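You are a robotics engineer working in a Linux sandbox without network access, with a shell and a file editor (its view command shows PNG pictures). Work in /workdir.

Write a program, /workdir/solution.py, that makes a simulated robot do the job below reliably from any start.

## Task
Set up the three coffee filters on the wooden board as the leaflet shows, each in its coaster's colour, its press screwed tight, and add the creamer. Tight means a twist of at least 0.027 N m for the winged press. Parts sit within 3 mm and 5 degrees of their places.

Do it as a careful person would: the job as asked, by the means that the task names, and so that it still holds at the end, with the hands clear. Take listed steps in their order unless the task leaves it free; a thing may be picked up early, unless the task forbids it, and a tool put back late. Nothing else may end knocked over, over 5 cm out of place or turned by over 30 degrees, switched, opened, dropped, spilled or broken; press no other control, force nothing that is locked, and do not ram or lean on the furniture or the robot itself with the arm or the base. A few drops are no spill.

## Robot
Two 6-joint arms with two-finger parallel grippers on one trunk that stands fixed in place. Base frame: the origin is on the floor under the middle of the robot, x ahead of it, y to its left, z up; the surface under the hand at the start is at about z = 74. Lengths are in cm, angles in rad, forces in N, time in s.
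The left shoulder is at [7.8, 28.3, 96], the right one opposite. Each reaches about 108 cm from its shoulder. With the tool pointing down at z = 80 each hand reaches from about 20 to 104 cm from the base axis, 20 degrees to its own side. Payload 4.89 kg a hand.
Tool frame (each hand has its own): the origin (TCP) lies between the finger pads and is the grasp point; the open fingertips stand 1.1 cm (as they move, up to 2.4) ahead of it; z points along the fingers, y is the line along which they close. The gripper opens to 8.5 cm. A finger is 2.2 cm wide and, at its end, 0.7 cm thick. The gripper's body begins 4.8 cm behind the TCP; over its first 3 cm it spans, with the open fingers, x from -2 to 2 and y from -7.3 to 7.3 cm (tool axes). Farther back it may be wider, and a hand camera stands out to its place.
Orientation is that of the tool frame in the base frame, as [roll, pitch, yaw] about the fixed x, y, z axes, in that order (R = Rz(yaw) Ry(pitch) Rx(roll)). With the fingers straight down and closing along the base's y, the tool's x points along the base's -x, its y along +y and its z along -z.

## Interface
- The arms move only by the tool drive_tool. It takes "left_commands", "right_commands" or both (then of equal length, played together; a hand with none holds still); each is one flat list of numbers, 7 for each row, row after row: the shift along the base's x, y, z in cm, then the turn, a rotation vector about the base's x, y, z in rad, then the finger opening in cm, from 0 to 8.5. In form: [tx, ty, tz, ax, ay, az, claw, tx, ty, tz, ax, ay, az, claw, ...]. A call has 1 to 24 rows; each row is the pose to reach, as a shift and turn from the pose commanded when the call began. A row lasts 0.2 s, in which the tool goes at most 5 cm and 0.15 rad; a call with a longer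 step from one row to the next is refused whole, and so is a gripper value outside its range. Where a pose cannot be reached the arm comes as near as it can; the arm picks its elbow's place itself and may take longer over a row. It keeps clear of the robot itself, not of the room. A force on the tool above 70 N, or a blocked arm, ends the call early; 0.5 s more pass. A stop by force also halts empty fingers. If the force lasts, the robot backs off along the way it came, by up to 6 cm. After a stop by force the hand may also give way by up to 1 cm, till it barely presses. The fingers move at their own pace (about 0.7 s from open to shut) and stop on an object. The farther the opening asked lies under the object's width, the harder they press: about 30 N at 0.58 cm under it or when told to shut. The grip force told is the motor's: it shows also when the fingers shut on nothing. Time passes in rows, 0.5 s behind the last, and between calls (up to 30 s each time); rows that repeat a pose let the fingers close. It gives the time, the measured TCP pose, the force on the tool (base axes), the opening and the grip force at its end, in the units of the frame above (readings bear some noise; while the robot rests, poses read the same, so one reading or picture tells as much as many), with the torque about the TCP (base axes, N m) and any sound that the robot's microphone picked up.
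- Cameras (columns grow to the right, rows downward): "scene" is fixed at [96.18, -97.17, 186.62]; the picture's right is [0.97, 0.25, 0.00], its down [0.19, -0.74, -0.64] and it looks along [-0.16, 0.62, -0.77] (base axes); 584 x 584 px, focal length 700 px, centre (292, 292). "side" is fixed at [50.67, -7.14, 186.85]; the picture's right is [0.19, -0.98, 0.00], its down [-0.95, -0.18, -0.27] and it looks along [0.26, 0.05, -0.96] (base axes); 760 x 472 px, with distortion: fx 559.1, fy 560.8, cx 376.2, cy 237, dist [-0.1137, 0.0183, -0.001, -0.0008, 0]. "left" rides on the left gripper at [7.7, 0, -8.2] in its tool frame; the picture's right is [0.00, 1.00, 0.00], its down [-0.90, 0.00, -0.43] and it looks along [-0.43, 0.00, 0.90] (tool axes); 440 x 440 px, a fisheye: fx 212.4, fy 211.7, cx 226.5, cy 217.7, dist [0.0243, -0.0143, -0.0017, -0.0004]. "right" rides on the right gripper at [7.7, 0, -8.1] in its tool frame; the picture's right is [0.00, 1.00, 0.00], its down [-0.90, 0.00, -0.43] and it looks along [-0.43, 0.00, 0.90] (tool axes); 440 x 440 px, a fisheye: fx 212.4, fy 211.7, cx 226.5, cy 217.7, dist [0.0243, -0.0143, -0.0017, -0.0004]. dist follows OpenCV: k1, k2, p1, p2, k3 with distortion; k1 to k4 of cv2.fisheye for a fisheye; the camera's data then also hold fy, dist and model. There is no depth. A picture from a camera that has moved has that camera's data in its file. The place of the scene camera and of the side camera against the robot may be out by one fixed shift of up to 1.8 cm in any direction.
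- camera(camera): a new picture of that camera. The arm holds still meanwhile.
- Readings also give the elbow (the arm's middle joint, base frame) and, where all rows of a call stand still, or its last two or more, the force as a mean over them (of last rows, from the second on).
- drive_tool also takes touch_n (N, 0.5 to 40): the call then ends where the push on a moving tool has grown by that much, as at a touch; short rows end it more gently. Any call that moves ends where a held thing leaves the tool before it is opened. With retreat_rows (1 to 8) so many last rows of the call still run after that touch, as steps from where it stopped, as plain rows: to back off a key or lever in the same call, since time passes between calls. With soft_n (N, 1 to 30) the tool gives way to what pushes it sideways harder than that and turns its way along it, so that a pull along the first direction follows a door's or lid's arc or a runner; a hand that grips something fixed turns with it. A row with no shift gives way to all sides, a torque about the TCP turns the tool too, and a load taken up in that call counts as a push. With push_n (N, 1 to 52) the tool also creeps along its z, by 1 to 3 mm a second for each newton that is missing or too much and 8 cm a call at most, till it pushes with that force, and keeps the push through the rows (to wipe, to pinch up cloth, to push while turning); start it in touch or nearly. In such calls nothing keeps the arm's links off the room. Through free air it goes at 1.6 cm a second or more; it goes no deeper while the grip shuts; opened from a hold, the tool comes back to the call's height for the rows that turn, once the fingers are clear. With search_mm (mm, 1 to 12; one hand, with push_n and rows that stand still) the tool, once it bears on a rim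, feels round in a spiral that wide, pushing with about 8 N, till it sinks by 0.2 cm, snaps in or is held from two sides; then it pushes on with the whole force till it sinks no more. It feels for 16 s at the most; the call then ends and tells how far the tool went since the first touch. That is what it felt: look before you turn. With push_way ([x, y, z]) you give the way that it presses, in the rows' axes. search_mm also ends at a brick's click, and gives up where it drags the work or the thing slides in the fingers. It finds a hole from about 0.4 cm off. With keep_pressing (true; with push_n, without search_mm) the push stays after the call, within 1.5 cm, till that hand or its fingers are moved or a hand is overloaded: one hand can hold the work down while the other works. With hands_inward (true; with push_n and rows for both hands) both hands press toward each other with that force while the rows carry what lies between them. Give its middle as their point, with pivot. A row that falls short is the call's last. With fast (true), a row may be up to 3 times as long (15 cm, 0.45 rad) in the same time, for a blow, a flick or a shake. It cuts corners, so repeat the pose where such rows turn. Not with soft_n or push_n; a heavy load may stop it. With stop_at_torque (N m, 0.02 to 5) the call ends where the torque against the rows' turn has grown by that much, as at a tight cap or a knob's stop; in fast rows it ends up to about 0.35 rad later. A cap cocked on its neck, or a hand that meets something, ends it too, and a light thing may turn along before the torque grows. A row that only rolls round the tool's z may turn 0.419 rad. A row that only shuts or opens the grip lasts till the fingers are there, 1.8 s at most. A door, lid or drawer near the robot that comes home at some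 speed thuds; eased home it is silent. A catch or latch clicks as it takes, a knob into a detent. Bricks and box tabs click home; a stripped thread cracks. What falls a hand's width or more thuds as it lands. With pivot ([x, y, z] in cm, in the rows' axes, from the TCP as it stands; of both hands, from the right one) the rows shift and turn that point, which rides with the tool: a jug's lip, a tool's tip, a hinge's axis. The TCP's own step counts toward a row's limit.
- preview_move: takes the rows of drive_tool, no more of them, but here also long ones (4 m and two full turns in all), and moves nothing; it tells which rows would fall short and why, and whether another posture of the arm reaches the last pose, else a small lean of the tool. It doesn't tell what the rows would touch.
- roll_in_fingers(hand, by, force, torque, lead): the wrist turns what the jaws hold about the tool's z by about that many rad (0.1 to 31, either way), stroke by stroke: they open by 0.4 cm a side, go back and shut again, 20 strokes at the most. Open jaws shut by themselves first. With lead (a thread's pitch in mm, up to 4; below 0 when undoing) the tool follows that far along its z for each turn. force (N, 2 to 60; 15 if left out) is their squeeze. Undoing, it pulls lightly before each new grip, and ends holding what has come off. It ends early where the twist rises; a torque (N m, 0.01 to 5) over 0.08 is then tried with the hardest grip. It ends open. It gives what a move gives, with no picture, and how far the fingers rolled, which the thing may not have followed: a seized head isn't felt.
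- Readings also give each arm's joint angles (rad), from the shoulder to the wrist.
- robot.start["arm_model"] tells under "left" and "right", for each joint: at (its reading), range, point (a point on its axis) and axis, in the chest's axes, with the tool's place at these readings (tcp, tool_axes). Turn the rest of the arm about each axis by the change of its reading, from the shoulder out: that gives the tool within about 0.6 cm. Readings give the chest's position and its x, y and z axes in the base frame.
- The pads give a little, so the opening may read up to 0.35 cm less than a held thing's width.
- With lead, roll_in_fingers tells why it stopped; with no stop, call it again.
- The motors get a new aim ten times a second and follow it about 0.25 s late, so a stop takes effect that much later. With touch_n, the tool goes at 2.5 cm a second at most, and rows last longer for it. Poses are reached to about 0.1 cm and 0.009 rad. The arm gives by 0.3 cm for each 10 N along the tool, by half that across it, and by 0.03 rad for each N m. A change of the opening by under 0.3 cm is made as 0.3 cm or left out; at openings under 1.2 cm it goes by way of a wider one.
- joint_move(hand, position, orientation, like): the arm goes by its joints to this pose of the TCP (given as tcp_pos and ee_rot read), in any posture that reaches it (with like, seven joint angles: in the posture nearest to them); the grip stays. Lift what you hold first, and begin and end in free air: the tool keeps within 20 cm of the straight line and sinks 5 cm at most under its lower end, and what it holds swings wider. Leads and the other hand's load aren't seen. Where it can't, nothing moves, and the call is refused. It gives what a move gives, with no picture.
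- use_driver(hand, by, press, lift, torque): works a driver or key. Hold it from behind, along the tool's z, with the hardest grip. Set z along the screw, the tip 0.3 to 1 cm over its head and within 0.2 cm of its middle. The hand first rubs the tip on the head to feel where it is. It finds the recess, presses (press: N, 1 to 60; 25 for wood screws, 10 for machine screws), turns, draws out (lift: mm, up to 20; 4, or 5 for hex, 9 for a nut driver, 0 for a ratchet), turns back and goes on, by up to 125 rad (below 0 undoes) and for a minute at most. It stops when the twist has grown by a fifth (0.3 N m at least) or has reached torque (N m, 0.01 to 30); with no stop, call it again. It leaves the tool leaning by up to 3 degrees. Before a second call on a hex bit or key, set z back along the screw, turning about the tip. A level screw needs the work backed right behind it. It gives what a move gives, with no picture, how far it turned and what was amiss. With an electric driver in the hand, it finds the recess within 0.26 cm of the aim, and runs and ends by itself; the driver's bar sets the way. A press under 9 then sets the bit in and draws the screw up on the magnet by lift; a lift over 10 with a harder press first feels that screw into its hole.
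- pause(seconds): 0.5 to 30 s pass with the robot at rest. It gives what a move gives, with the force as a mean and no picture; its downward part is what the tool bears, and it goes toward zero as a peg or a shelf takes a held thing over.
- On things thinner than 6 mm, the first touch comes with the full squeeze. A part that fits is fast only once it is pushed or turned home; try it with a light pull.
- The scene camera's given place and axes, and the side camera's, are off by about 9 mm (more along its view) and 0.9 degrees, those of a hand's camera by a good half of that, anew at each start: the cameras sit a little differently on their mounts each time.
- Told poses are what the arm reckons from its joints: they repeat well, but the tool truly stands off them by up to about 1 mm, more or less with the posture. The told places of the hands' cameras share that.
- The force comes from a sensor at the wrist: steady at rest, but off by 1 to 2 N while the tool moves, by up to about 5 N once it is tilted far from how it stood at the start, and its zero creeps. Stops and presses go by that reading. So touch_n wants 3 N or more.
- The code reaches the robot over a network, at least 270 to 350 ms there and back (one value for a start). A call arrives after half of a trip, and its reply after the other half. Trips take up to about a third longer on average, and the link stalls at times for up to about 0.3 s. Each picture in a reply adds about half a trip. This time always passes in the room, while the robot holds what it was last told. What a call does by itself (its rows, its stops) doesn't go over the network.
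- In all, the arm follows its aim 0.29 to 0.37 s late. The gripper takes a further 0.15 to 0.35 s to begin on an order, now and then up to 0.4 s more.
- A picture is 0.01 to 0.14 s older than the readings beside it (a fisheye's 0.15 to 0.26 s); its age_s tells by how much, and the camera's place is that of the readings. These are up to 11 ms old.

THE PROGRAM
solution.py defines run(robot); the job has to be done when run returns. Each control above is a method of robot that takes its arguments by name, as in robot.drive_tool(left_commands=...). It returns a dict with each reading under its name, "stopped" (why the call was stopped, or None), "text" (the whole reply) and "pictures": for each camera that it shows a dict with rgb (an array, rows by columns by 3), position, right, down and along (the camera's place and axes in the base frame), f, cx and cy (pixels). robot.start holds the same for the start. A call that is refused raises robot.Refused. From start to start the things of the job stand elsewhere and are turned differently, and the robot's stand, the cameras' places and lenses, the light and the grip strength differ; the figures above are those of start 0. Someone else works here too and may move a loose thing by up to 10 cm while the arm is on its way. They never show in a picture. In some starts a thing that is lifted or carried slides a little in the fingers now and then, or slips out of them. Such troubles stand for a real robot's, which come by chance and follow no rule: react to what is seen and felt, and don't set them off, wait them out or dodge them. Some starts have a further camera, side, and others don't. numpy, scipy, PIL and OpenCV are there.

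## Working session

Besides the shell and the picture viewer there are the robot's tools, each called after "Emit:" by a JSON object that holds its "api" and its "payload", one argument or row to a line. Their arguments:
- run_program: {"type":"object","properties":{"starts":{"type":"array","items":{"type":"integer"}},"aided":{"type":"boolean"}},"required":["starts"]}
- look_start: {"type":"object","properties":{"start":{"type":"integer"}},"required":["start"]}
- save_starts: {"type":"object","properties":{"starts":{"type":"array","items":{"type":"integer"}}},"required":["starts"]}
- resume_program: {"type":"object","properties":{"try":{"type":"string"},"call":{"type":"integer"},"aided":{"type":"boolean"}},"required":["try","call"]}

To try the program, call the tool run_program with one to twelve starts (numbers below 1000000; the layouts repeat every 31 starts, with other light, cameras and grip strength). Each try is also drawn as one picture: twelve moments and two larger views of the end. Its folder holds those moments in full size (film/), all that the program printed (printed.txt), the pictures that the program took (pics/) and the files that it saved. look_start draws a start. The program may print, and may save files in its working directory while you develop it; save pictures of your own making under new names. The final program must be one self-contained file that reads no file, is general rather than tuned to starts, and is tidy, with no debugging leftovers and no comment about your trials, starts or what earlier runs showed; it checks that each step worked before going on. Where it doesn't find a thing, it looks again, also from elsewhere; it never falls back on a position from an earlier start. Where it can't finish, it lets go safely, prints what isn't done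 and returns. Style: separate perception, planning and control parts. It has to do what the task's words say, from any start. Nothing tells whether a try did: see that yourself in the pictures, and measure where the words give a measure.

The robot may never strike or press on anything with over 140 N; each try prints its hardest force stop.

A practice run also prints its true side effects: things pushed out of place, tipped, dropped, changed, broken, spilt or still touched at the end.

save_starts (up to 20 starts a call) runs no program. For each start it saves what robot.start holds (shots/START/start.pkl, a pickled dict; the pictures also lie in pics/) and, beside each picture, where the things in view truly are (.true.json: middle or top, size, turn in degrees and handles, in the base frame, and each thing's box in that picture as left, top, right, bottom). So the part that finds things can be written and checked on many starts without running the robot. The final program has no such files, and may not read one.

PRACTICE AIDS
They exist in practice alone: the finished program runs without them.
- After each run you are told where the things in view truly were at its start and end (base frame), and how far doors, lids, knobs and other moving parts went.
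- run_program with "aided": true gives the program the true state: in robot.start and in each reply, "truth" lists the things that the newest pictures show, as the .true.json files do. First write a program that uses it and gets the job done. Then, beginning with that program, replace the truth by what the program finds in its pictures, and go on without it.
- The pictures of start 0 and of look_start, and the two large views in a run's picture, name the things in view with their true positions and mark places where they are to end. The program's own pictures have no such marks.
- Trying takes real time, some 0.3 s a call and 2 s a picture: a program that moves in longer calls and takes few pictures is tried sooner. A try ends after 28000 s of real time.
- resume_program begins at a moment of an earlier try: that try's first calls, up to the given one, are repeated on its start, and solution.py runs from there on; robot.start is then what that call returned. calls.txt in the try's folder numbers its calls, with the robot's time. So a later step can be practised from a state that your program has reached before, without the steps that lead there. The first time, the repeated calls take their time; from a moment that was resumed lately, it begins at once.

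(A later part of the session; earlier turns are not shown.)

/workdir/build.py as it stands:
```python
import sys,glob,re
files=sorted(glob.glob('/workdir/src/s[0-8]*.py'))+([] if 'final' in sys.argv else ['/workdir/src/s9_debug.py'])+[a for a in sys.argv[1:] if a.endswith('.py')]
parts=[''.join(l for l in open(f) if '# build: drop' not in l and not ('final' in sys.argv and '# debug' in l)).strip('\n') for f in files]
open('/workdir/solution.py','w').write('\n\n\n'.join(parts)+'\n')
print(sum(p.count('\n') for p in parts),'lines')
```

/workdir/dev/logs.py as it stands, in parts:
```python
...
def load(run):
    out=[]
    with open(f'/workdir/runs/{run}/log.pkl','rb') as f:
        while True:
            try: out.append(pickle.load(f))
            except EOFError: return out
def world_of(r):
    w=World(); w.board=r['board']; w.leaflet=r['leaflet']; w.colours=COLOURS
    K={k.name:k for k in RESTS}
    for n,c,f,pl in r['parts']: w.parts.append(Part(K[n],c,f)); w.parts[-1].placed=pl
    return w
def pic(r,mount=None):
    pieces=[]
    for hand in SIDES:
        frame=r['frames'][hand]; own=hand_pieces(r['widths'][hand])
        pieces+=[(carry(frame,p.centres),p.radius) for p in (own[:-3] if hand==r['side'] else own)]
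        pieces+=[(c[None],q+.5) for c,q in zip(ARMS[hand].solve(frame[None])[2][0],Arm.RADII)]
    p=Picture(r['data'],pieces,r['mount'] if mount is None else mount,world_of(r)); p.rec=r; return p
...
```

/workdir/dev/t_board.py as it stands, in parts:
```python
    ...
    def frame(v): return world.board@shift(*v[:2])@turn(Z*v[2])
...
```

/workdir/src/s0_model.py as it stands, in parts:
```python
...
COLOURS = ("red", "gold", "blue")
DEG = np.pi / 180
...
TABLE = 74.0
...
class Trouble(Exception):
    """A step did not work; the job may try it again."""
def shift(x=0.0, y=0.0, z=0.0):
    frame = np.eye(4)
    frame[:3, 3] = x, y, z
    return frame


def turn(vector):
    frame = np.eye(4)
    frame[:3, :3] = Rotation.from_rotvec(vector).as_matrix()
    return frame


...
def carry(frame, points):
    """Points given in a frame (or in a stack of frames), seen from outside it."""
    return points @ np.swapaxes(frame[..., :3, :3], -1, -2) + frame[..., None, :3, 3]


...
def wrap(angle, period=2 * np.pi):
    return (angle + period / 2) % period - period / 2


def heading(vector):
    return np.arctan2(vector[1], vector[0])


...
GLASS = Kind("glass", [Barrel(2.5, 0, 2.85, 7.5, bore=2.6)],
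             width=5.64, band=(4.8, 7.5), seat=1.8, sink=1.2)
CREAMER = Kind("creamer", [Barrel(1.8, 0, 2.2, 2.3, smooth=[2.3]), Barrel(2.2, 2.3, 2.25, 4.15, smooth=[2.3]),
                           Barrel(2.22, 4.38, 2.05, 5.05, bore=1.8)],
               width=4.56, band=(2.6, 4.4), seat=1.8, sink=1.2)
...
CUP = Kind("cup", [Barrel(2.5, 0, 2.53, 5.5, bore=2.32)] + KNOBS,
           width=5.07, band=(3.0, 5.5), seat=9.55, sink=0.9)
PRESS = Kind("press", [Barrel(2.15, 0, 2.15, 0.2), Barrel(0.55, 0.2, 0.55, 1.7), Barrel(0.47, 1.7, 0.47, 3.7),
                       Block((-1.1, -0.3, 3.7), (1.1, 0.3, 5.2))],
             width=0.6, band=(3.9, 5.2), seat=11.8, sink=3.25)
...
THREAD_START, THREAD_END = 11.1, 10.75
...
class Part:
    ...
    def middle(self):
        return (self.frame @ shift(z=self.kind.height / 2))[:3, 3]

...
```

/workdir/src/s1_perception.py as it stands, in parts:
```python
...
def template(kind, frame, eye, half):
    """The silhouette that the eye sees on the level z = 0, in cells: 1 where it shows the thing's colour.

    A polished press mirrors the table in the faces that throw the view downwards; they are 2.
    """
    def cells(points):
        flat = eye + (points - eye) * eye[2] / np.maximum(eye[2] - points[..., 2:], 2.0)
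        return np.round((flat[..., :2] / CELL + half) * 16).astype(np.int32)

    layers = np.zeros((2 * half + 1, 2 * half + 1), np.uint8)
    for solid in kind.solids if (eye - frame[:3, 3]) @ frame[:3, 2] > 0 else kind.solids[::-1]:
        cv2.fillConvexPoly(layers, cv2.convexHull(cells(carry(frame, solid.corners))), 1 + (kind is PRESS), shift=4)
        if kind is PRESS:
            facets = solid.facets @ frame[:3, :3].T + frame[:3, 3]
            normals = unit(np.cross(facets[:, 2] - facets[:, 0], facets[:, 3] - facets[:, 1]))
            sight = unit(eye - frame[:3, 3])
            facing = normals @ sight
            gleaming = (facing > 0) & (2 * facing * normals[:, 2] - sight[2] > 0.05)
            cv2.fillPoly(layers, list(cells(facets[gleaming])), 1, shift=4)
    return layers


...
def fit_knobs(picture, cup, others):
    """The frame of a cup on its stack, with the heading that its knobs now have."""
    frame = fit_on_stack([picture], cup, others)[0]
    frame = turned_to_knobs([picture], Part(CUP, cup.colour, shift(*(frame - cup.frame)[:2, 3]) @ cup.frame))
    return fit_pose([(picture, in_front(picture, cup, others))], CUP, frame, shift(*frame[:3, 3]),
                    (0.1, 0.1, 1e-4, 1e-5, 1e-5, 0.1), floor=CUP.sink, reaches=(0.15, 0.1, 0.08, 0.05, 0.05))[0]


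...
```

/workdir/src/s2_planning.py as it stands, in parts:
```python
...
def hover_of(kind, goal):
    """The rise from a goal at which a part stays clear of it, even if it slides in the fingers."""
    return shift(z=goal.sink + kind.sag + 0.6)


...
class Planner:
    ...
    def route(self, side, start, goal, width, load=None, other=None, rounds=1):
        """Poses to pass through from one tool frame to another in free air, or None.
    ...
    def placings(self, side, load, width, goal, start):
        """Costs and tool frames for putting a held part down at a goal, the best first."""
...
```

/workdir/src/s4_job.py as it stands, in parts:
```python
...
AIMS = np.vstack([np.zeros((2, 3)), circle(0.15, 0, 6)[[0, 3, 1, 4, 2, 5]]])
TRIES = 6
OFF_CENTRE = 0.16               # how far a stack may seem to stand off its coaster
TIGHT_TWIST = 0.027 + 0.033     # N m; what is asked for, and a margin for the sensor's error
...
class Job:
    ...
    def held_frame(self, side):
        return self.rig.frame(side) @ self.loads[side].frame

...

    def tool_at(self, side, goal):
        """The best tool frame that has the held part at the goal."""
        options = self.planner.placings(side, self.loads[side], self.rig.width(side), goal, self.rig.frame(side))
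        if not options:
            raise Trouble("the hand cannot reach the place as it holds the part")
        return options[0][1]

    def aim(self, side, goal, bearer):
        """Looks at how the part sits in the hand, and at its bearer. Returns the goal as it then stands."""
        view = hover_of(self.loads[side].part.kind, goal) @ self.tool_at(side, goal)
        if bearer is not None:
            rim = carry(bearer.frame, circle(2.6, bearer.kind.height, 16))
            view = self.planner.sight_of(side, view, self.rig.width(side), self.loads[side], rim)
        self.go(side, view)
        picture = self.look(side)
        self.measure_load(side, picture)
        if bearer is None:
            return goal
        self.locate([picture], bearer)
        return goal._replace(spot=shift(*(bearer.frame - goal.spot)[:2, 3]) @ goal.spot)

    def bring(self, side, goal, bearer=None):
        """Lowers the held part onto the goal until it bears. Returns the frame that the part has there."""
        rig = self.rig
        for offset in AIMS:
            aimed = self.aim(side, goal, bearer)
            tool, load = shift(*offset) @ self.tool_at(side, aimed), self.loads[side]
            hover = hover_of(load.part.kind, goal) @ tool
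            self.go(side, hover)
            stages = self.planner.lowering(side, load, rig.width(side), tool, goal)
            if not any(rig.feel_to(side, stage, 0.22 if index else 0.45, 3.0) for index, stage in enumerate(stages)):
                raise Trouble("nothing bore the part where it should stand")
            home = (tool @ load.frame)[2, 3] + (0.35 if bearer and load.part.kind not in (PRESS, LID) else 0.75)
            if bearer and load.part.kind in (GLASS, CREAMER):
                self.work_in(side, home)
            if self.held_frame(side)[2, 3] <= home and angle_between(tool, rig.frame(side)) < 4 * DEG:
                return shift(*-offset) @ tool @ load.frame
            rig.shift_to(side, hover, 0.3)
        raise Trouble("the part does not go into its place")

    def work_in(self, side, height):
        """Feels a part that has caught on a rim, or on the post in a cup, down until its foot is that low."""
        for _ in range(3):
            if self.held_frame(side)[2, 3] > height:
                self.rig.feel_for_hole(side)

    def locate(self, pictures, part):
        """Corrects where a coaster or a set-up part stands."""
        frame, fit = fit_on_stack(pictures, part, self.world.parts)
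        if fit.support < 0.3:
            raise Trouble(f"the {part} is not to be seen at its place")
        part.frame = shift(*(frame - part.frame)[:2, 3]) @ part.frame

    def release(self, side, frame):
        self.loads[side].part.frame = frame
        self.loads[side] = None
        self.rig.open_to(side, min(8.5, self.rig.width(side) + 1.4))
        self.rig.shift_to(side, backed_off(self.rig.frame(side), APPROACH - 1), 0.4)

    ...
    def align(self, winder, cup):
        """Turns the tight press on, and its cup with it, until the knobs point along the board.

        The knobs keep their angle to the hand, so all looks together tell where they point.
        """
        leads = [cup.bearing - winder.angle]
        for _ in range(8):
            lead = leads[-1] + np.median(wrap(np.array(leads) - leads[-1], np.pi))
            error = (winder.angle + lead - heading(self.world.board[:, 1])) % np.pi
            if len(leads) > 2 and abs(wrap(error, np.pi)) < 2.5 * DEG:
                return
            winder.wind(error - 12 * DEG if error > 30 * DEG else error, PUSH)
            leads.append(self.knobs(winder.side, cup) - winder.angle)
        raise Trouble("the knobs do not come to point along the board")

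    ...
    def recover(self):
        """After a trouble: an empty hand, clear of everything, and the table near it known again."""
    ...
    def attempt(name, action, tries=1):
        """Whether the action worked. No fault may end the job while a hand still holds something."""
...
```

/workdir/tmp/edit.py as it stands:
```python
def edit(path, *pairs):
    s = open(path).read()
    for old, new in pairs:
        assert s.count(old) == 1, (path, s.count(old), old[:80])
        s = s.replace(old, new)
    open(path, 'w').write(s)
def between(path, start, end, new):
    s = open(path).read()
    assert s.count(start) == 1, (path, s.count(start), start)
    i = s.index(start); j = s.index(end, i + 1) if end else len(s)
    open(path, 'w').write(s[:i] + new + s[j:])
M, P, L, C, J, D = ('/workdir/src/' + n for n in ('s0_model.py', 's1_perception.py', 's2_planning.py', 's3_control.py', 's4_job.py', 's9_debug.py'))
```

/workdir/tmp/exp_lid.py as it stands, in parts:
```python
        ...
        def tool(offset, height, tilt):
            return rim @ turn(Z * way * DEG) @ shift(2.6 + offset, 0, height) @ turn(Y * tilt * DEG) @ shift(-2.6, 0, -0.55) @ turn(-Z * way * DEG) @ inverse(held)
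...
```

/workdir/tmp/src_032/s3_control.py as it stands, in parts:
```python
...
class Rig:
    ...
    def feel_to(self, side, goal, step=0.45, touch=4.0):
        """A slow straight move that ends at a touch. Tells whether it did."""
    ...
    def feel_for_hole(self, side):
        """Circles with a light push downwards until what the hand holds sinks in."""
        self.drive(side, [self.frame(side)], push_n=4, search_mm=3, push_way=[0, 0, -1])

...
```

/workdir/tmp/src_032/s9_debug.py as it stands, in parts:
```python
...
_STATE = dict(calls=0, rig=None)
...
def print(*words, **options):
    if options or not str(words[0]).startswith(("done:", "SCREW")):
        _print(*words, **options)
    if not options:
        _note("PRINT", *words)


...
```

```bash
cd /workdir/dev && cat > t_knob2.py <<'E'
from logs import *
T={110:(90,90,-92),111:(-92,-90,91),112:(91,-91,-90),113:(90,-91,-91),114:(90,-88,90),115:(-90,89,-91),116:(-90,-89,90),117:(90,-91,-88),118:(87,-90,-89),119:(89,-92,93),120:(90,-90,94),121:(90,88,-92)}
for s in map(int,sys.argv[1:]):
    L=load(f'033_start{s}'); seqs={}; 
    for r in L:
        if r['where'].startswith('knobs'):
            w=world_of(r); tool=r['frames'][r['side']]
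            cup=min((p for p in w.parts if p.kind is CUP),key=lambda p:np.linalg.norm(p.middle-tool[:3,3]))
            f=fit_knobs(pic(r),cup,w.parts); seqs.setdefault(cup.colour,[]).append(('a' if 'align' in r['where'] else 's',heading(tool[:,0])/DEG,heading(f[:,0])/DEG))
    for c,t in zip(COLOURS,T[s]):
        q=seqs[c]; k=sum(x[0]=='a' for x in q); q=q[-k-2:]; W=lambda a:(a+90)%180-90
        print(s,c,'true end',W(t-90),'| lead',W(q[-1][2]-q[-1][1]).round(),' end as each look has it:',[round(W(x[2]-x[1]+q[-1][1]-90),1) for x in q],'board',round(heading(L[-1]['board'][:,0])/DEG,1))
E
OMP_NUM_THREADS=1 python3 t_knob2.py 110 111 112 113 114 115 116 117 118 119 120 121 | sed 's/np.float64//g'
```

```text
110 red true end 0 | lead -73.0  end as each look has it: [(-0.5), (-0.1), (-0.4), (-1.2)] board 0.1
110 gold true end 0 | lead -61.0  end as each look has it: [(-0.3), (-0.6), (-0.0), (-0.3)] board 0.1
110 blue true end -2 | lead 39.0  end as each look has it: [(-1.6), (0.2), (-0.3), (-0.5)] board 0.1
111 red true end -2 | lead -15.0  end as each look has it: [(-0.3), (-0.4), (-0.0), (-0.2)] board 0.1
111 gold true end 0 | lead 18.0  end as each look has it: [(2.2), (-0.6), (0.9), (1.0)] board 0.1
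111 blue true end 1 | lead -49.0  end as each look has it: [(0.7), (-0.0), (0.1), (-0.7)] board 0.1
112 red true end 1 | lead -16.0  end as each look has it: [(2.2), (-0.5), (1.0), (0.8)] board 0.0
112 gold true end -1 | lead -52.0  end as each look has it: [(0.0), (-0.0), (-0.7), (-0.8)] board 0.0
112 blue true end 0 | lead 58.0  end as each look has it: [(0.5), (0.2), (0.1), (0.3)] board 0.0
113 red true end 0 | lead -29.0  end as each look has it: [(0.1), (-0.6), (-0.6), (2.3), (-1.0)] board 0.0
113 gold true end -1 | lead -75.0  end as each look has it: [(0.2), (-0.0), (0.1), (-0.1)] board 0.0
113 blue true end -1 | lead -7.0  end as each look has it: [(-0.4), (0.9), (-0.8), (-1.0)] board 0.0
114 red true end 0 | lead 75.0  end as each look has it: [(0.2), (0.2), (-0.0), (0.8)] board -0.0
114 gold true end 2 | lead 45.0  end as each look has it: [(2.6), (-1.9), (2.2), (2.4)] board -0.0
114 blue true end 0 | lead -73.0  end as each look has it: [(-0.4), (-0.0), (-0.5), (-0.3)] board -0.0
115 red true end 0 | lead 89.0  end as each look has it: [(-0.4), (0.1), (-0.1), (0.1)] board -0.0
115 gold true end -1 | lead 76.0  end as each look has it: [(-0.4), (-0.7), (0.3), (-0.5)] board -0.0
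115 blue true end -1 | lead 73.0  end as each look has it: [(0.4), (0.2), (0.5), (0.3)] board -0.0
116 red true end 0 | lead 60.0  end as each look has it: [(-1.3), (0.8), (0.2), (0.8)] board -0.1
116 gold true end 1 | lead -30.0  end as each look has it: [(1.4), (1.0), (-1.1), (1.2)] board -0.1
116 blue true end 0 | lead 42.0  end as each look has it: [(-1.6), (0.4), (-0.7), (-1.2)] board -0.1
117 red true end 0 | lead -5.0  end as each look has it: [(-1.9), (0.6), (0.2), (0.1), (-0.2)] board -0.0
117 gold true end -1 | lead -89.0  end as each look has it: [(0.4), (0.6), (-0.1), (-0.2)] board -0.0
117 blue true end 2 | lead 23.0  end as each look has it: [(1.0), (-0.0), (0.1), (0.8)] board -0.0
118 red true end -3 | lead -2.0  end as each look has it: [(-1.3), (-0.4), (0.3), (-1.8)] board 0.0
118 gold true end 0 | lead -17.0  end as each look has it: [(-0.3), (-0.2), (-0.1), (-0.2)] board 0.0
118 blue true end 1 | lead 8.0  end as each look has it: [(0.8), (0.8), (-0.3), (0.3)] board 0.0
119 red true end -1 | lead 89.0  end as each look has it: [(-0.7), (-0.9), (0.4), (-0.6)] board -0.1
119 gold true end -2 | lead 2.0  end as each look has it: [(-0.6), (-0.5), (-0.8), (-1.0)] board -0.1
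119 blue true end 3 | lead 32.0  end as each look has it: [(-0.0), (-0.2), (-0.1), (0.2)] board -0.1
120 red true end 0 | lead -89.0  end as each look has it: [(-0.1), (0.1), (0.3), (0.8)] board 0.1
120 gold true end 0 | lead -31.0  end as each look has it: [(1.5), (0.2), (-0.6), (1.4)] board 0.1
120 blue true end 4 | lead 26.0  end as each look has it: [(3.1), (-1.8), (2.0), (2.1)] board 0.1
121 red true end 0 | lead -25.0  end as each look has it: [(0.2), (-0.1), (0.1), (0.3)] board -0.1
121 gold true end -2 | lead 64.0  end as each look has it: [(-0.0), (-0.3), (0.1), (0.3)] board -0.1
121 blue true end -2 | lead 63.0  end as each look has it: [(-0.3), (0.0), (-0.5), (-0.1)] board -0.1
```

```bash
cd /workdir/tmp && cat > p13.py <<'E'
from edit import *
edit(J,('''TRIES = 6
''','''# Hops, the likeliest first, that free a part caught in its coaster; x points to the camera, along which it errs most.
HOPS = np.array([(x, y, 0.35) for x, y in ((0.12, 0), (0.24, 0), (0.06, 0.11), (0.06, -0.11), (-0.12, 0), (0.18, 0.11),
                                           (0.18, -0.11), (-0.06, 0.11), (-0.06, -0.11), (0.36, 0), (-0.24, 0))])
TRIES = 6
'''),
('''        for _ in range(8):
            lead =''','''        for _ in range(12):
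            lead ='''),
('abs(wrap(error, np.pi)) < 2.5 * DEG','abs(wrap(error, np.pi)) < 1.5 * DEG'),
('''        if kind is PRESS:
            self.work_in(side, TABLE + (THREAD_START + PRESS.seat) / 2)
''','''        if kind is PRESS:
            self.find_post(side)
'''))
between(J,'    def work_in(self, side, height):','    def locate(self','''    def work_in(self, side, height):
        """Tries a part that has caught on a rim round about, until its foot is that low.

        It is lifted for each step, since rubbing would drag the board along.
        """
        start = self.rig.frame(side)
        for hop in carry(turn(Z * heading(start[:, 0])), HOPS):
            if self.held_frame(side)[2, 3] > height:
                self.rig.feel_to(side, shift(*hop) @ start)
                self.rig.feel_to(side, shift(*hop[:2], -1.6) @ start, 0.22, 3.0)

    def find_post(self, side):
        """Feels a press that stands on top of the post in its cup down to the thread."""
        for _ in range(3):
            if self.held_frame(side)[2, 3] > TABLE + (THREAD_START + PRESS.seat) / 2:
                self.rig.feel_for_hole(side)

''')
between(J,'    def tool_at(self, side, goal):','    def aim(self','''    def tool_at(self, side, goal):
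        """The best tool frame that has the held part at the goal, of those that the hand has a way to."""
        load, width, start = self.loads[side], self.rig.width(side), self.rig.frame(side)
        for _, tool in self.planner.placings(side, load, width, goal, start)[:6]:
            if self.planner.route(side, start, hover_of(load.part.kind, goal) @ tool, width, load) is not None:
                return tool
        raise Trouble("the hand cannot reach the place as it holds the part")

''')
E
python3 p13.py; cd ..; awk 'length>120{print FILENAME":"FNR": "$0}' src/s[0-4]*.py; cat dev/mkresume.py; grep -n "coaster {}" runs/033_start{117,111,118,110}/trace.txt | grep "1 coaster"
```

```text
"""dev only: python3 mkresume.py run:call ... -> tmp/resume.py, which restores the Job's knowledge at those moments"""
from logs import *
import re
states={}
for a in sys.argv[1:]:
    run,call=a.split(':'); call=int(call); L=load(run); T=open(f'/workdir/runs/{run}/trace.txt').readlines()
    upto=[l for l in T if int(l[1:5])<=call]; time=float(upto[-1][5:13])
    look=int([l for l in upto if ' LOOK ' in l][-1].split('LOOK')[1].split()[0]); r=L[look]
    tight=[m.group(1) for l in upto if (m:=re.search(r"done: screwing the (\w+)",l))]
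    states[time]=dict(board=r['board'].tolist(),leaflet=r['leaflet'].tolist(),colours=tuple(r['colours']),tight=tight,side=r['side'],
        parts=[(n,c,f.tolist(),p) for n,c,f,p in r['parts']],mounts={s:next(x['mount'] for x in L[::-1] if x['side']==s).tolist() for s in SIDES})
open('/workdir/tmp/resume.py','w').write('_STATES = '+repr(states)+'''


def _restore(self):
    _STATE["rig"] = self.rig
    s = _STATES[min(_STATES, key=lambda t: abs(t - self.rig.state["time_s"]))]
    w, kinds = self.world, {k.name: k for k in RESTS}
    w.board, w.leaflet, w.colours = np.array(s["board"]), np.array(s["leaflet"]), s["colours"]
    self.mounts = {k: np.array(v) for k, v in s["mounts"].items()}
    self.tight, self.busy = set(s["tight"]), s["side"]
    for n, c, f, placed in sorted(s["parts"], key=lambda p: p[2][2][3]):
        w.parts.append(Part(kinds[n], c, np.array(f)))
        if placed:
            self.add(w.parts[-1], min(self.stacks, key=lambda t: np.linalg.norm(w.coaster(t)[:2, 3] - w.parts[-1].middle[:2])))


Job.get_bearings = _restore
''')
runs/033_start117/trace.txt:123:[ 112   256.5]    STACK 1 coaster {} [ 0.   -0.02 -0.  ] support 0.82
runs/033_start117/trace.txt:837:[ 700  1529.9]    STACK 1 coaster {} [-0.4  -0.02 -0.01] support 0.91
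runs/033_start111/trace.txt:96:[  86   193.7]    STACK 1 coaster {} [ 0.01  0.06 -0.  ] support 0.82
runs/033_start118/trace.txt:118:[ 107   231.6]    STACK 1 coaster {} [ 0.03 -0.02  0.01] support 0.84
runs/033_start110/trace.txt:118:[ 107   237.8]    STACK 1 coaster {} [0.02 0.03 0.03] support 0.93
```

```bash
cd /workdir && cat > tmp/hoptest.py <<'E'
def _hoptest(self):
    rng = np.random.default_rng(int(abs(self.world.parts[0].middle[0]) * 100))
    for kind, colour in [(CREAMER, "grey")] * 5 + [(GLASS, "blue")] * 2:
        a = rng.uniform(0, 6.28); AIMS[0] = rng.uniform(0.12, 0.3) * (1.5 if kind is GLASS else 1) * np.array([np.cos(a), np.sin(a), 0])
        n = _STATE["calls"]
        ok = self.attempt("test", partial(self.set_up, kind, colour))
        print(kind.name, "offset", AIMS[0].round(2), ok, "calls", _STATE["calls"] - n)
        AIMS[0] = 0
        if not ok:
            self.recover(); continue
        part = self.stacks[colour].pop(); part.placed = False
        if not self.attempt("off", partial(self.make_room, [part])):
            self.recover()
Job.work = _hoptest
E
python3 build.py tmp/hoptest.py
```

```text
2506 lines
```

Emit:
{"api": "run_program", "payload": {
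  "starts": [111,118,117],
  "aided": true
}}

```text
start 111: the program ran to its end; ended at 729 s after 350 calls; force stops 0; side effects: none; picture: runs/034_start111/film.png
truly, at the start (base frame, cm): short glass middle [100.2, 28.7, 77.8], turned 24.0 degrees; red drip plate middle [88.0, 1.3, 74.9], turned -62.0 degrees; red brewing cup middle [86.1, -21.4, 76.7], turned 117.0 degrees; red phin lid middle [73.0, 32.7, 75.9], turned -66.0 degrees; short glass middle [84.6, 24.3, 77.8], turned -114.0 degrees; gold drip plate middle [89.9, -10.2, 74.9], turned -92.0 degrees; gold brewing cup middle [70.3, -38.5, 76.7], turned 164.0 degrees; gold phin lid middle [101.8, 41.9, 75.9], turned -93.0 degrees; short glass middle [88.5, 33.6, 77.8], turned -66.0 degrees; blue drip plate middle [89.4, 14.0, 74.9], turned -89.0 degrees; blue brewing cup middle [72.5, -22.2, 76.7], turned -84.0 degrees; blue phin lid middle [67.7, 42.5, 75.9], turned -135.0 degrees; china creamer middle [83.2, 45.0, 76.5], turned 86.0 degrees; winged press middle [60.5, -4.4, 75.6], turned -90.0 degrees; winged press middle [81.4, -41.2, 75.6], turned -22.0 degrees; winged press middle [53.4, -12.4, 75.6], turned -141.0 degrees
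truly, at the end (base frame, cm): short glass middle [100.2, 28.7, 77.8], turned 24.0 degrees; red drip plate middle [88.0, 1.3, 74.9], turned -62.0 degrees; red brewing cup middle [86.1, -21.4, 76.7], turned 117.0 degrees; red phin lid middle [73.0, 32.7, 75.9], turned -66.0 degrees; short glass middle [52.9, -1.2, 77.8], turned -142.0 degrees; gold drip plate middle [89.9, -10.2, 74.9], turned -92.0 degrees; gold brewing cup middle [70.3, -38.5, 76.7], turned 164.0 degrees; gold phin lid middle [101.8, 41.9, 75.9], turned -93.0 degrees; short glass middle [88.5, 33.6, 77.8], turned -66.0 degrees; blue drip plate middle [89.4, 14.0, 74.9], turned -89.0 degrees; blue brewing cup middle [72.5, -22.2, 76.7], turned -84.0 degrees; blue phin lid middle [67.7, 42.5, 75.9], turned -135.0 degrees; china creamer middle [59.1, 4.7, 76.5], turned -65.0 degrees; winged press middle [60.5, -4.4, 75.6], turned -90.0 degrees; winged press middle [81.4, -41.2, 75.6], turned -22.0 degrees; winged press middle [53.4, -12.4, 75.6], turned -141.0 degrees
creamer offset [0.27 0.13 0.  ] True calls 48
creamer offset [0.17 0.01 0.  ] True calls 20
creamer offset [ 0.01 -0.13  0.  ] True calls 18
creamer offset [ 0.04 -0.17  0.  ] True calls 30
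creamer offset [-0.12 -0.03  0.  ] True calls 24
glass offset [ 0.   -0.28  0.  ] True calls 24
glass offset [-0.16 -0.17  0.  ] True calls 38
NOT DONE: the glass of the red filter, and what comes after it there
NOT DONE: the glass of the gold filter, and what comes after it there
NOT DONE: the creamer, and what comes after it there
NOT DONE: the glass of the blue filter, and what comes after it there
cpu 58.9 sim 729.1

start 118: the program ran to its end; ended at 671 s after 323 calls; force stops 0; side effects: none; picture: runs/034_start118/film.png
truly, at the start (base frame, cm): short glass middle [97.6, 24.0, 77.8], turned 102.0 degrees; red drip plate middle [86.4, -14.9, 74.9], turned -101.0 degrees; red brewing cup middle [102.7, -44.6, 76.7], turned -54.0 degrees; red phin lid middle [61.9, 19.7, 75.9], turned -88.0 degrees; short glass middle [51.8, -1.7, 77.8], turned 26.0 degrees; gold drip plate middle [87.2, -26.6, 74.9], turned 0.0 degrees; gold brewing cup middle [68.1, -60.2, 76.7], turned 151.0 degrees; gold phin lid middle [82.7, 30.2, 75.9], turned -151.0 degrees; short glass middle [80.7, 20.7, 77.8], turned 67.0 degrees; blue drip plate middle [87.8, 0.6, 74.9], turned -106.0 degrees; blue brewing cup middle [82.9, -36.6, 76.7], turned -179.0 degrees; blue phin lid middle [105.6, 13.0, 75.9], turned 68.0 degrees; china creamer middle [62.1, 8.7, 76.5], turned 93.0 degrees; winged press middle [60.9, -20.0, 75.6], turned -80.0 degrees; winged press middle [78.9, -52.7, 75.6], turned -61.0 degrees; winged press middle [74.3, -40.6, 75.6], turned -92.0 degrees
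truly, at the end (base frame, cm): short glass middle [97.6, 24.0, 77.8], turned 102.0 degrees; red drip plate middle [86.4, -14.9, 74.9], turned -101.0 degrees; red brewing cup middle [102.7, -44.6, 76.7], turned -54.0 degrees; red phin lid middle [61.9, 19.7, 75.9], turned -88.0 degrees; short glass middle [58.9, -10.1, 77.8], turned 48.0 degrees; gold drip plate middle [87.2, -26.6, 74.9], turned 0.0 degrees; gold brewing cup middle [68.1, -60.2, 76.7], turned 151.0 degrees; gold phin lid middle [82.7, 30.2, 75.9], turned -151.0 degrees; short glass middle [80.7, 20.7, 77.8], turned 67.0 degrees; blue drip plate middle [87.8, 0.6, 74.9], turned -106.0 degrees; blue brewing cup middle [82.9, -36.6, 76.7], turned -179.0 degrees; blue phin lid middle [105.6, 13.0, 75.9], turned 68.0 degrees; china creamer middle [59.1, -34.1, 76.5], turned 112.0 degrees; winged press middle [60.9, -20.0, 75.6], turned -80.0 degrees; winged press middle [78.9, -52.7, 75.6], turned -61.0 degrees; winged press middle [74.3, -40.6, 75.6], turned -92.0 degrees
creamer offset [-0.03 -0.15  0.  ] True calls 22
creamer offset [-0.26 -0.12  0.  ] True calls 24
creamer offset [-0.01 -0.21  0.  ] True calls 16
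creamer offset [-0.11  0.16  0.  ] True calls 32
creamer offset [0.22 0.15 0.  ] True calls 44
glass offset [-0.19  0.03  0.  ] True calls 18
glass offset [0.35 0.09 0.  ] True calls 18
NOT DONE: the glass of the red filter, and what comes after it there
NOT DONE: the glass of the gold filter, and what comes after it there
NOT DONE: the creamer, and what comes after it there
NOT DONE: the glass of the blue filter, and what comes after it there
cpu 54.7 sim 670.7

start 117: the program ran to its end; ended at 774 s after 390 calls; force stops 0; side effects: none; picture: runs/034_start117/film.png
truly, at the start (base frame, cm): short glass middle [100.9, 20.2, 77.8], turned 176.0 degrees; red drip plate middle [86.5, -8.0, 74.9], turned -90.0 degrees; red brewing cup middle [67.6, -36.0, 76.7], turned 75.0 degrees; red phin lid middle [86.8, 32.5, 75.9], turned -171.0 degrees; short glass middle [54.4, 18.5, 77.8], turned 110.0 degrees; gold drip plate middle [90.5, -19.6, 74.9], turned 165.0 degrees; gold brewing cup middle [77.0, -42.6, 76.7], turned 176.0 degrees; gold phin lid middle [68.7, 20.3, 75.9], turned 160.0 degrees; short glass middle [86.8, 20.5, 77.8], turned 87.0 degrees; blue drip plate middle [89.8, 3.6, 74.9], turned -34.0 degrees; blue brewing cup middle [78.8, -57.5, 76.7], turned 141.0 degrees; blue phin lid middle [51.4, 29.5, 75.9], turned 19.0 degrees; china creamer middle [85.4, 45.8, 76.5], turned 104.0 degrees; winged press middle [88.9, -39.0, 75.6], turned -179.0 degrees; winged press middle [68.1, -47.1, 75.6], turned 146.0 degrees; winged press middle [90.8, -29.0, 75.6], turned -167.0 degrees
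truly, at the end (base frame, cm): short glass middle [100.9, 20.2, 77.8], turned 176.0 degrees; red drip plate middle [86.5, -8.0, 74.9], turned -90.0 degrees; red brewing cup middle [67.6, -36.0, 76.7], turned 75.0 degrees; red phin lid middle [86.8, 32.5, 75.9], turned -171.0 degrees; short glass middle [54.4, 18.5, 77.8], turned 110.0 degrees; gold drip plate middle [90.5, -19.6, 74.9], turned 165.0 degrees; gold brewing cup middle [77.0, -42.6, 76.7], turned 176.0 degrees; gold phin lid middle [68.7, 20.3, 75.9], turned 160.0 degrees; short glass middle [59.0, 0.8, 77.8], turned 98.0 degrees; blue drip plate middle [89.8, 3.6, 74.9], turned -34.0 degrees; blue brewing cup middle [78.8, -57.5, 76.7], turned 141.0 degrees; blue phin lid middle [51.4, 29.5, 75.9], turned 19.0 degrees; china creamer middle [59.1, -11.1, 76.5], turned -145.0 degrees; winged press middle [88.9, -39.0, 75.6], turned -179.0 degrees; winged press middle [68.1, -47.1, 75.6], turned 146.0 degrees; winged press middle [90.8, -29.0, 75.6], turned -167.0 degrees
creamer offset [ 0.2  -0.21  0.  ] True calls 38
creamer offset [0.21 0.16 0.  ] True calls 20
creamer offset [ 0.12 -0.01  0.  ] True calls 16
creamer offset [-0.14 -0.13  0.  ] True calls 24
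creamer offset [0.18 0.14 0.  ] True calls 28
glass offset [-0.36  0.07  0.  ] True calls 72
glass offset [0.04 0.31 0.  ] True calls 44
NOT DONE: the glass of the red filter, and what comes after it there
NOT DONE: the glass of the gold filter, and what comes after it there
NOT DONE: the creamer, and what comes after it there
NOT DONE: the glass of the blue filter, and what comes after it there
cpu 53.1 sim 773.8
```

```bash
cd /workdir && python3 build.py final && grep -c "debug\|_hoptest" solution.py; for s in 111 118 117; do echo == $s; grep "coaster {}\|'loose': True\|trouble" runs/034_start$s/trace.txt | grep -v TRUTH | cut -c16-110; done
```

```text
2339 lines
0
== 111
   STACK 1 coaster {} [-0.    0.08  0.01] support 0.82
   STACK 1 coaster {} [0.07 0.01 0.01] support 0.82
   STACK 1 creamer {'loose': True} [-0.01  0.2   0.18] support 0.72
   STACK 1 coaster {} [0.09 0.06 0.02] support 0.92
   STACK 1 creamer {'loose': True} [ 0.13 -0.06  0.09] support 0.61
   STACK 1 coaster {} [0.12 0.08 0.02] support 0.92
   STACK 1 creamer {'loose': True} [-0.06  0.01  0.21] support 0.68
   STACK 1 coaster {} [0.12 0.07 0.01] support 0.92
   STACK 1 creamer {'loose': True} [-0.04  0.07  0.15] support 0.69
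   STACK 1 coaster {} [0.11 0.08 0.01] support 0.92
   STACK 1 creamer {'loose': True} [-0.   -0.03  0.12] support 0.71
   STACK 1 blue coaster {} [0.1  0.04 0.  ] support 0.9
   STACK 1 glass {'loose': True} [-0.01  0.02  0.01] support 0.64
   STACK 1 blue coaster {} [ 0.12  0.   -0.01] support 0.9
   STACK 1 glass {'loose': True} [-0.06  0.06 -0.08] support 0.71
== 118
   STACK 1 coaster {} [ 0.03 -0.04  0.  ] support 0.84
   STACK 1 creamer {'loose': True} [-0.19  0.22  0.14] support 0.73
   STACK 1 coaster {} [-0.    0.01  0.02] support 0.93
   STACK 1 creamer {'loose': True} [-0.12 -0.03 -0.16] support 0.67
   STACK 1 coaster {} [-0.14 -0.03  0.02] support 0.92
   STACK 1 creamer {'loose': True} [-0.13 -0.03  0.08] support 0.7
   STACK 1 coaster {} [-0.12 -0.    0.02] support 0.94
   STACK 1 creamer {'loose': True} [-0.15  0.12  0.15] support 0.73
   STACK 1 coaster {} [-0.14 -0.01  0.01] support 0.92
   STACK 1 coaster {} [0.14 0.04 0.01] support 0.9
   STACK 1 creamer {'loose': True} [-0.07  0.06  0.06] support 0.71
   STACK 1 blue coaster {} [0.04 0.01 0.  ] support 0.91
   STACK 1 glass {'loose': True} [ 0.1  -0.13 -0.15] support 0.7
   STACK 1 blue coaster {} [0.04 0.04 0.03] support 0.91
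   STACK 1 glass {'loose': True} [ 0.01 -0.1  -0.01] support 0.71
== 117
   STACK 1 coaster {} [ 0.01 -0.03  0.01] support 0.83
   STACK 1 creamer {'loose': True} [-0.04  0.15  0.01] support 0.63
   STACK 1 coaster {} [0.04 0.06 0.03] support 0.89
   STACK 1 creamer {'loose': True} [-0.13  0.05  0.13] support 0.74
   STACK 1 coaster {} [0.06 0.03 0.01] support 0.88
   STACK 1 creamer {'loose': True} [0.   0.13 0.06] support 0.75
   STACK 1 coaster {} [0.08 0.09 0.02] support 0.86
   STACK 1 creamer {'loose': True} [-0.11  0.05  0.04] support 0.73
   STACK 1 coaster {} [-0.04  0.06  0.03] support 0.84
   STACK 1 creamer {'loose': True} [0.05 0.08 0.09] support 0.74
   STACK 1 blue coaster {} [0.16 0.18 0.01] support 0.84
   STACK 1 blue coaster {} [-0.06 -0.02  0.01] support 0.84
   STACK 1 blue coaster {} [-0.04 -0.01  0.02] support 0.85
   STACK 1 glass {'loose': True} [ 0.21 -0.12 -0.09] support 0.66
   STACK 1 blue coaster {} [0.08 0.16 0.01] support 0.81
   STACK 1 blue coaster {} [ 0.01 -0.02  0.02] support 0.82
   STACK 1 glass {'loose': True} [-0.11  0.    0.02] support 0.67
```

```bash
cd /workdir && n=$(grep -n "blue coaster {}" runs/034_start117/trace.txt | head -1 | cut -d: -f1); sed -n "$((n-2)),$((n+36))p" runs/034_start117/trace.txt | sed 's/{.*}//' | cut -c1-150
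```

```text
[ 253   516.5]    LOAD moved [0.1  0.05 0.08] [-0.1  0.3 -0. ]
[ 253   516.5]    TRUTH load glass true-believed [-0.07  0.02  0.02] true [69.6, -20.9, 85.5] tilt 0 / 0.6 yaw 24.0 / -60
[ 253   516.5]    STACK 1 blue coaster  [0.16 0.18 0.01] support 0.84
[ 254   521.3] L 15  [ 72.77 -15.27  87.2 ] [-45.   0.   0.] w 4.84 5.6 18.5 F [ 0.4  0.8 -1.1] Tz 0.01   follow<go<bring<set_up
[ 255   523.4] L 6  [ 72.75 -15.2   84.49] [-45.   0.   0.] w 4.84 5.6 18.9 F [ 0.   0.7 -1.3] Tz 0.01   feel_to<<genexpr><bring<set_up
[ 256   525.2] L 15  [ 72.77 -15.23  83.88] [-45.   0.   0.] w 4.84 5.6 17.9 F [0.4 0.5 0.7] Tz 0.02 stopped in row 5 (left hand):   feel_to<<genexpr>
[ 257   526.3] L 1  [ 72.63 -15.15  84.25] [-45.   0.   0.] w 4.84 5.6 17.7 F [ 1.   0.7 -1.6] Tz 0.0   feel_to<work_in<bring<set_up
[ 258   528.0] L 9  [ 72.64 -15.16  83.88] [-45.   0.   0.] w 4.84 5.6 18.2 F [0.5 0.7 0. ] Tz 0.0 stopped in row 4 (left hand):   feel_to<work_in<bri
[ 259   529.1] L 1  [ 72.63 -15.04  84.24] [-45.   0.   0.] w 4.84 5.6 19.2 F [ 0.7  0.5 -1.2] Tz -0.01   feel_to<work_in<bring<set_up
[ 260   530.8] L 9  [ 72.63 -15.06  83.87] [-45.   0.   0.] w 4.84 5.6 18.3 F [1.  0.2 0. ] Tz 0.01 stopped in row 5 (left hand):   feel_to<work_in<br
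[ 261   531.9] L 1  [ 72.65 -15.25  84.22] [-45.   0.   0.] w 4.84 5.6 18.0 F [ 0.4  0.6 -1.3] Tz 0.0   feel_to<work_in<bring<set_up
[ 262   533.5] L 9  [ 72.67 -15.26  83.87] [-45.   0.   0.] w 4.84 5.6 18.4 F [ 0.4  0.8 -0.2] Tz 0.01 stopped in row 4 (left hand):   feel_to<work_in
[ 263   534.6] L 1  [ 72.72 -15.11  84.22] [-45.   0.   0.] w 4.84 5.6 18.6 F [ 0.6  0.6 -1.3] Tz -0.02   feel_to<work_in<bring<set_up
[ 264   536.2] L 9  [ 72.79 -15.15  83.85] [-45.   0.   0.] w 4.84 5.6 18.0 F [0.8 0.3 0.2] Tz 0.0 stopped in row 4 (left hand):   feel_to<work_in<bri
[ 265   537.3] L 1  [ 72.78 -15.26  84.21] [-45.   0.   0.] w 4.84 5.6 18.6 F [ 0.4  0.6 -1.3] Tz -0.01   feel_to<work_in<bring<set_up
[ 266   539.0] L 9  [ 72.92 -15.29  83.8 ] [-45.   0.   0.] w 4.84 5.6 18.6 F [0.3 0.6 0.2] Tz 0.0 stopped in row 4 (left hand):   feel_to<work_in<bri
[ 267   540.3] L 2  [ 72.5  -15.19  84.22] [-45.   0.   0.] w 4.84 5.6 18.0 F [ 0.6  0.8 -1.4] Tz 0.0   feel_to<work_in<bring<set_up
[ 268   542.0] L 9  [ 72.5  -15.19  83.85] [-45.   0.   0.] w 4.84 5.6 18.6 F [0.6 0.7 0.2] Tz 0.01 stopped in row 4 (left hand):   feel_to<work_in<br
[ 269   543.3] L 2  [ 72.77 -15.01  84.22] [-45.   0.   0.] w 4.84 5.6 17.6 F [ 0.   0.7 -1.4] Tz 0.0   feel_to<work_in<bring<set_up
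[ 270   545.0] L 9  [ 72.76 -15.06  83.86] [-45.   0.   0.] w 4.84 5.6 18.6 F [ 0.3  0.3 -0.2] Tz -0.01 stopped in row 4 (left hand):   feel_to<work_i
[ 271   546.3] L 2  [ 72.69 -15.34  84.15] [-45.   0.   0.] w 4.84 5.6 18.2 F [ 0.2  0.7 -1.6] Tz -0.01   feel_to<work_in<bring<set_up
[ 272   547.9] L 9  [ 72.71 -15.34  83.87] [-45.   0.   0.] w 4.84 5.6 18.5 F [0.4 1.  0.5] Tz 0.0 stopped in row 4 (left hand):   feel_to<work_in<bri
[ 273   549.0] L 1  [ 72.89 -15.19  84.22] [-45.   0.   0.] w 4.84 5.6 18.4 F [ 0.2  0.8 -1.6] Tz -0.01   feel_to<work_in<bring<set_up
[ 274   550.6] L 9  [ 72.9  -15.19  83.81] [-45.   0.   0.] w 4.84 5.6 18.0 F [0.8 0.3 0.1] Tz 0.0 stopped in row 4 (left hand):   feel_to<work_in<bri
[ 275   552.0] L 2  [ 72.43 -14.98  84.23] [-45.   0.   0.] w 4.84 5.6 17.4 F [ 0.6  1.  -1.8] Tz -0.01   feel_to<work_in<bring<set_up
[ 276   553.6] L 9  [ 72.5  -14.97  83.84] [-45.   0.   0.] w 4.84 5.6 17.9 F [ 1.   0.8 -0.1] Tz 0.0 stopped in row 4 (left hand):   feel_to<work_in<
[ 277   554.9] L 2  [ 72.88 -15.34  84.16] [-45.   0.   0.] w 4.84 5.6 18.3 F [ 0.2  0.8 -1.7] Tz -0.01   feel_to<work_in<bring<set_up
[ 278   556.6] L 9  [ 72.93 -15.44  83.77] [-45.   0.   0.] w 4.84 5.6 18.2 F [ 0.9  0.4 -0.4] Tz 0.01 stopped in row 5 (left hand):   feel_to<work_in
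[ 279   558.7] L 6  [ 72.76 -15.22  87.2 ] [-45.   1.  -0.] w 4.84 5.6 18.4 F [ 0.6  0.7 -2. ] Tz -0.02   follow<shift_to<bring<set_up
[ 280   562.0] L 11  [ 78.54 -12.19  88.73] [-45.   0.   0.] w 4.84 5.6 18.1 F [ 0.4  0.8 -1.3] Tz -0.01   follow<go<aim<bring
[ 281   562.0] LOOK 57 left aim<bring<set_up<attempt
[ 281   562.0]    LOAD moved [-0.11 -0.    0.02] [ 0.1  0.1 -0. ]
[ 281   562.0]    TRUTH load glass true-believed [-0.2   0.17  0.16] true [78.5, -12.1, 85.7] tilt 2 / 0.2 yaw 39.0 / -45
[ 281   562.0]    STACK 1 blue coaster  [-0.06 -0.02  0.01] support 0.84
[ 282   566.9] L 15  [ 72.98 -15.16  87.23] [-60.   0.  -0.] w 4.84 5.6 18.0 F [ 0.3  0.7 -1. ] Tz 0.0   follow<go<bring<set_up
[ 283   569.0] L 6  [ 72.97 -15.17  84.57] [-60.   0.  -0.] w 4.84 5.6 18.5 F [ 0.1  0.9 -1.1] Tz 0.01   feel_to<<genexpr><bring<set_up
[ 284   571.1] L 15  [ 72.96 -15.2   83.78] [-60.   0.  -0.] w 4.84 5.6 18.0 F [0.4 0.2 0.3] Tz 0.0 stopped in row 6 (left hand):   feel_to<<genexpr><
[ 285   572.2] L 1  [ 72.92 -15.09  84.14] [-60.   0.  -0.] w 4.84 5.6 17.6 F [ 0.   1.  -1.4] Tz 0.0   feel_to<work_in<bring<set_up
[ 286   573.8] L 9  [ 72.93 -15.12  83.81] [-60.   0.  -0.] w 4.84 5.6 18.1 F [0.4 0.5 0.5] Tz 0.0 stopped in row 4 (left hand):   feel_to<work_in<bri
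```

```bash
cd /workdir/tmp && cat > p14.py <<'E'
from edit import *
between(J,'# Hops, the likeliest first','TRIES = 6','''# Hops, the likeliest first, that free a part caught in its coaster; x points to the camera, along which it errs most.
HOPS = np.array([(0.12, 0, 0), (0.24, 0, 0), (0.06, 0.11, 0), (0.06, -0.11, 0), (-0.12, 0, 0),
                 (0.18, 0.11, 0), (0.18, -0.11, 0), (-0.06, 0.11, 0), (-0.06, -0.11, 0)])
''')
between(J,'    def work_in(self, side, height):','    def find_post(self','''    def work_in(self, side, stages, height):
        """Lowers a part that has caught in its coaster at places round about, until its foot is that low.

        It is lifted clear for each step, since rubbing would drag the board along.
        """
        rig = self.rig
        for hop in carry(turn(Z * heading(stages[0][:, 0])), HOPS):
            if self.held_frame(side)[2, 3] > height:
                rig.feel_to(side, shift(z=(stages[0] - rig.frame(side))[2, 3]) @ rig.frame(side))
                for stage in stages:
                    rig.feel_to(side, shift(*hop) @ stage, 0.22, 3.0)

''')
edit(J,('self.work_in(side, home)','self.work_in(side, stages, home)'))
E
python3 p14.py; cd ..; python3 build.py tmp/hoptest.py; python3 -c "import solution"
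```

```text
2507 lines
```

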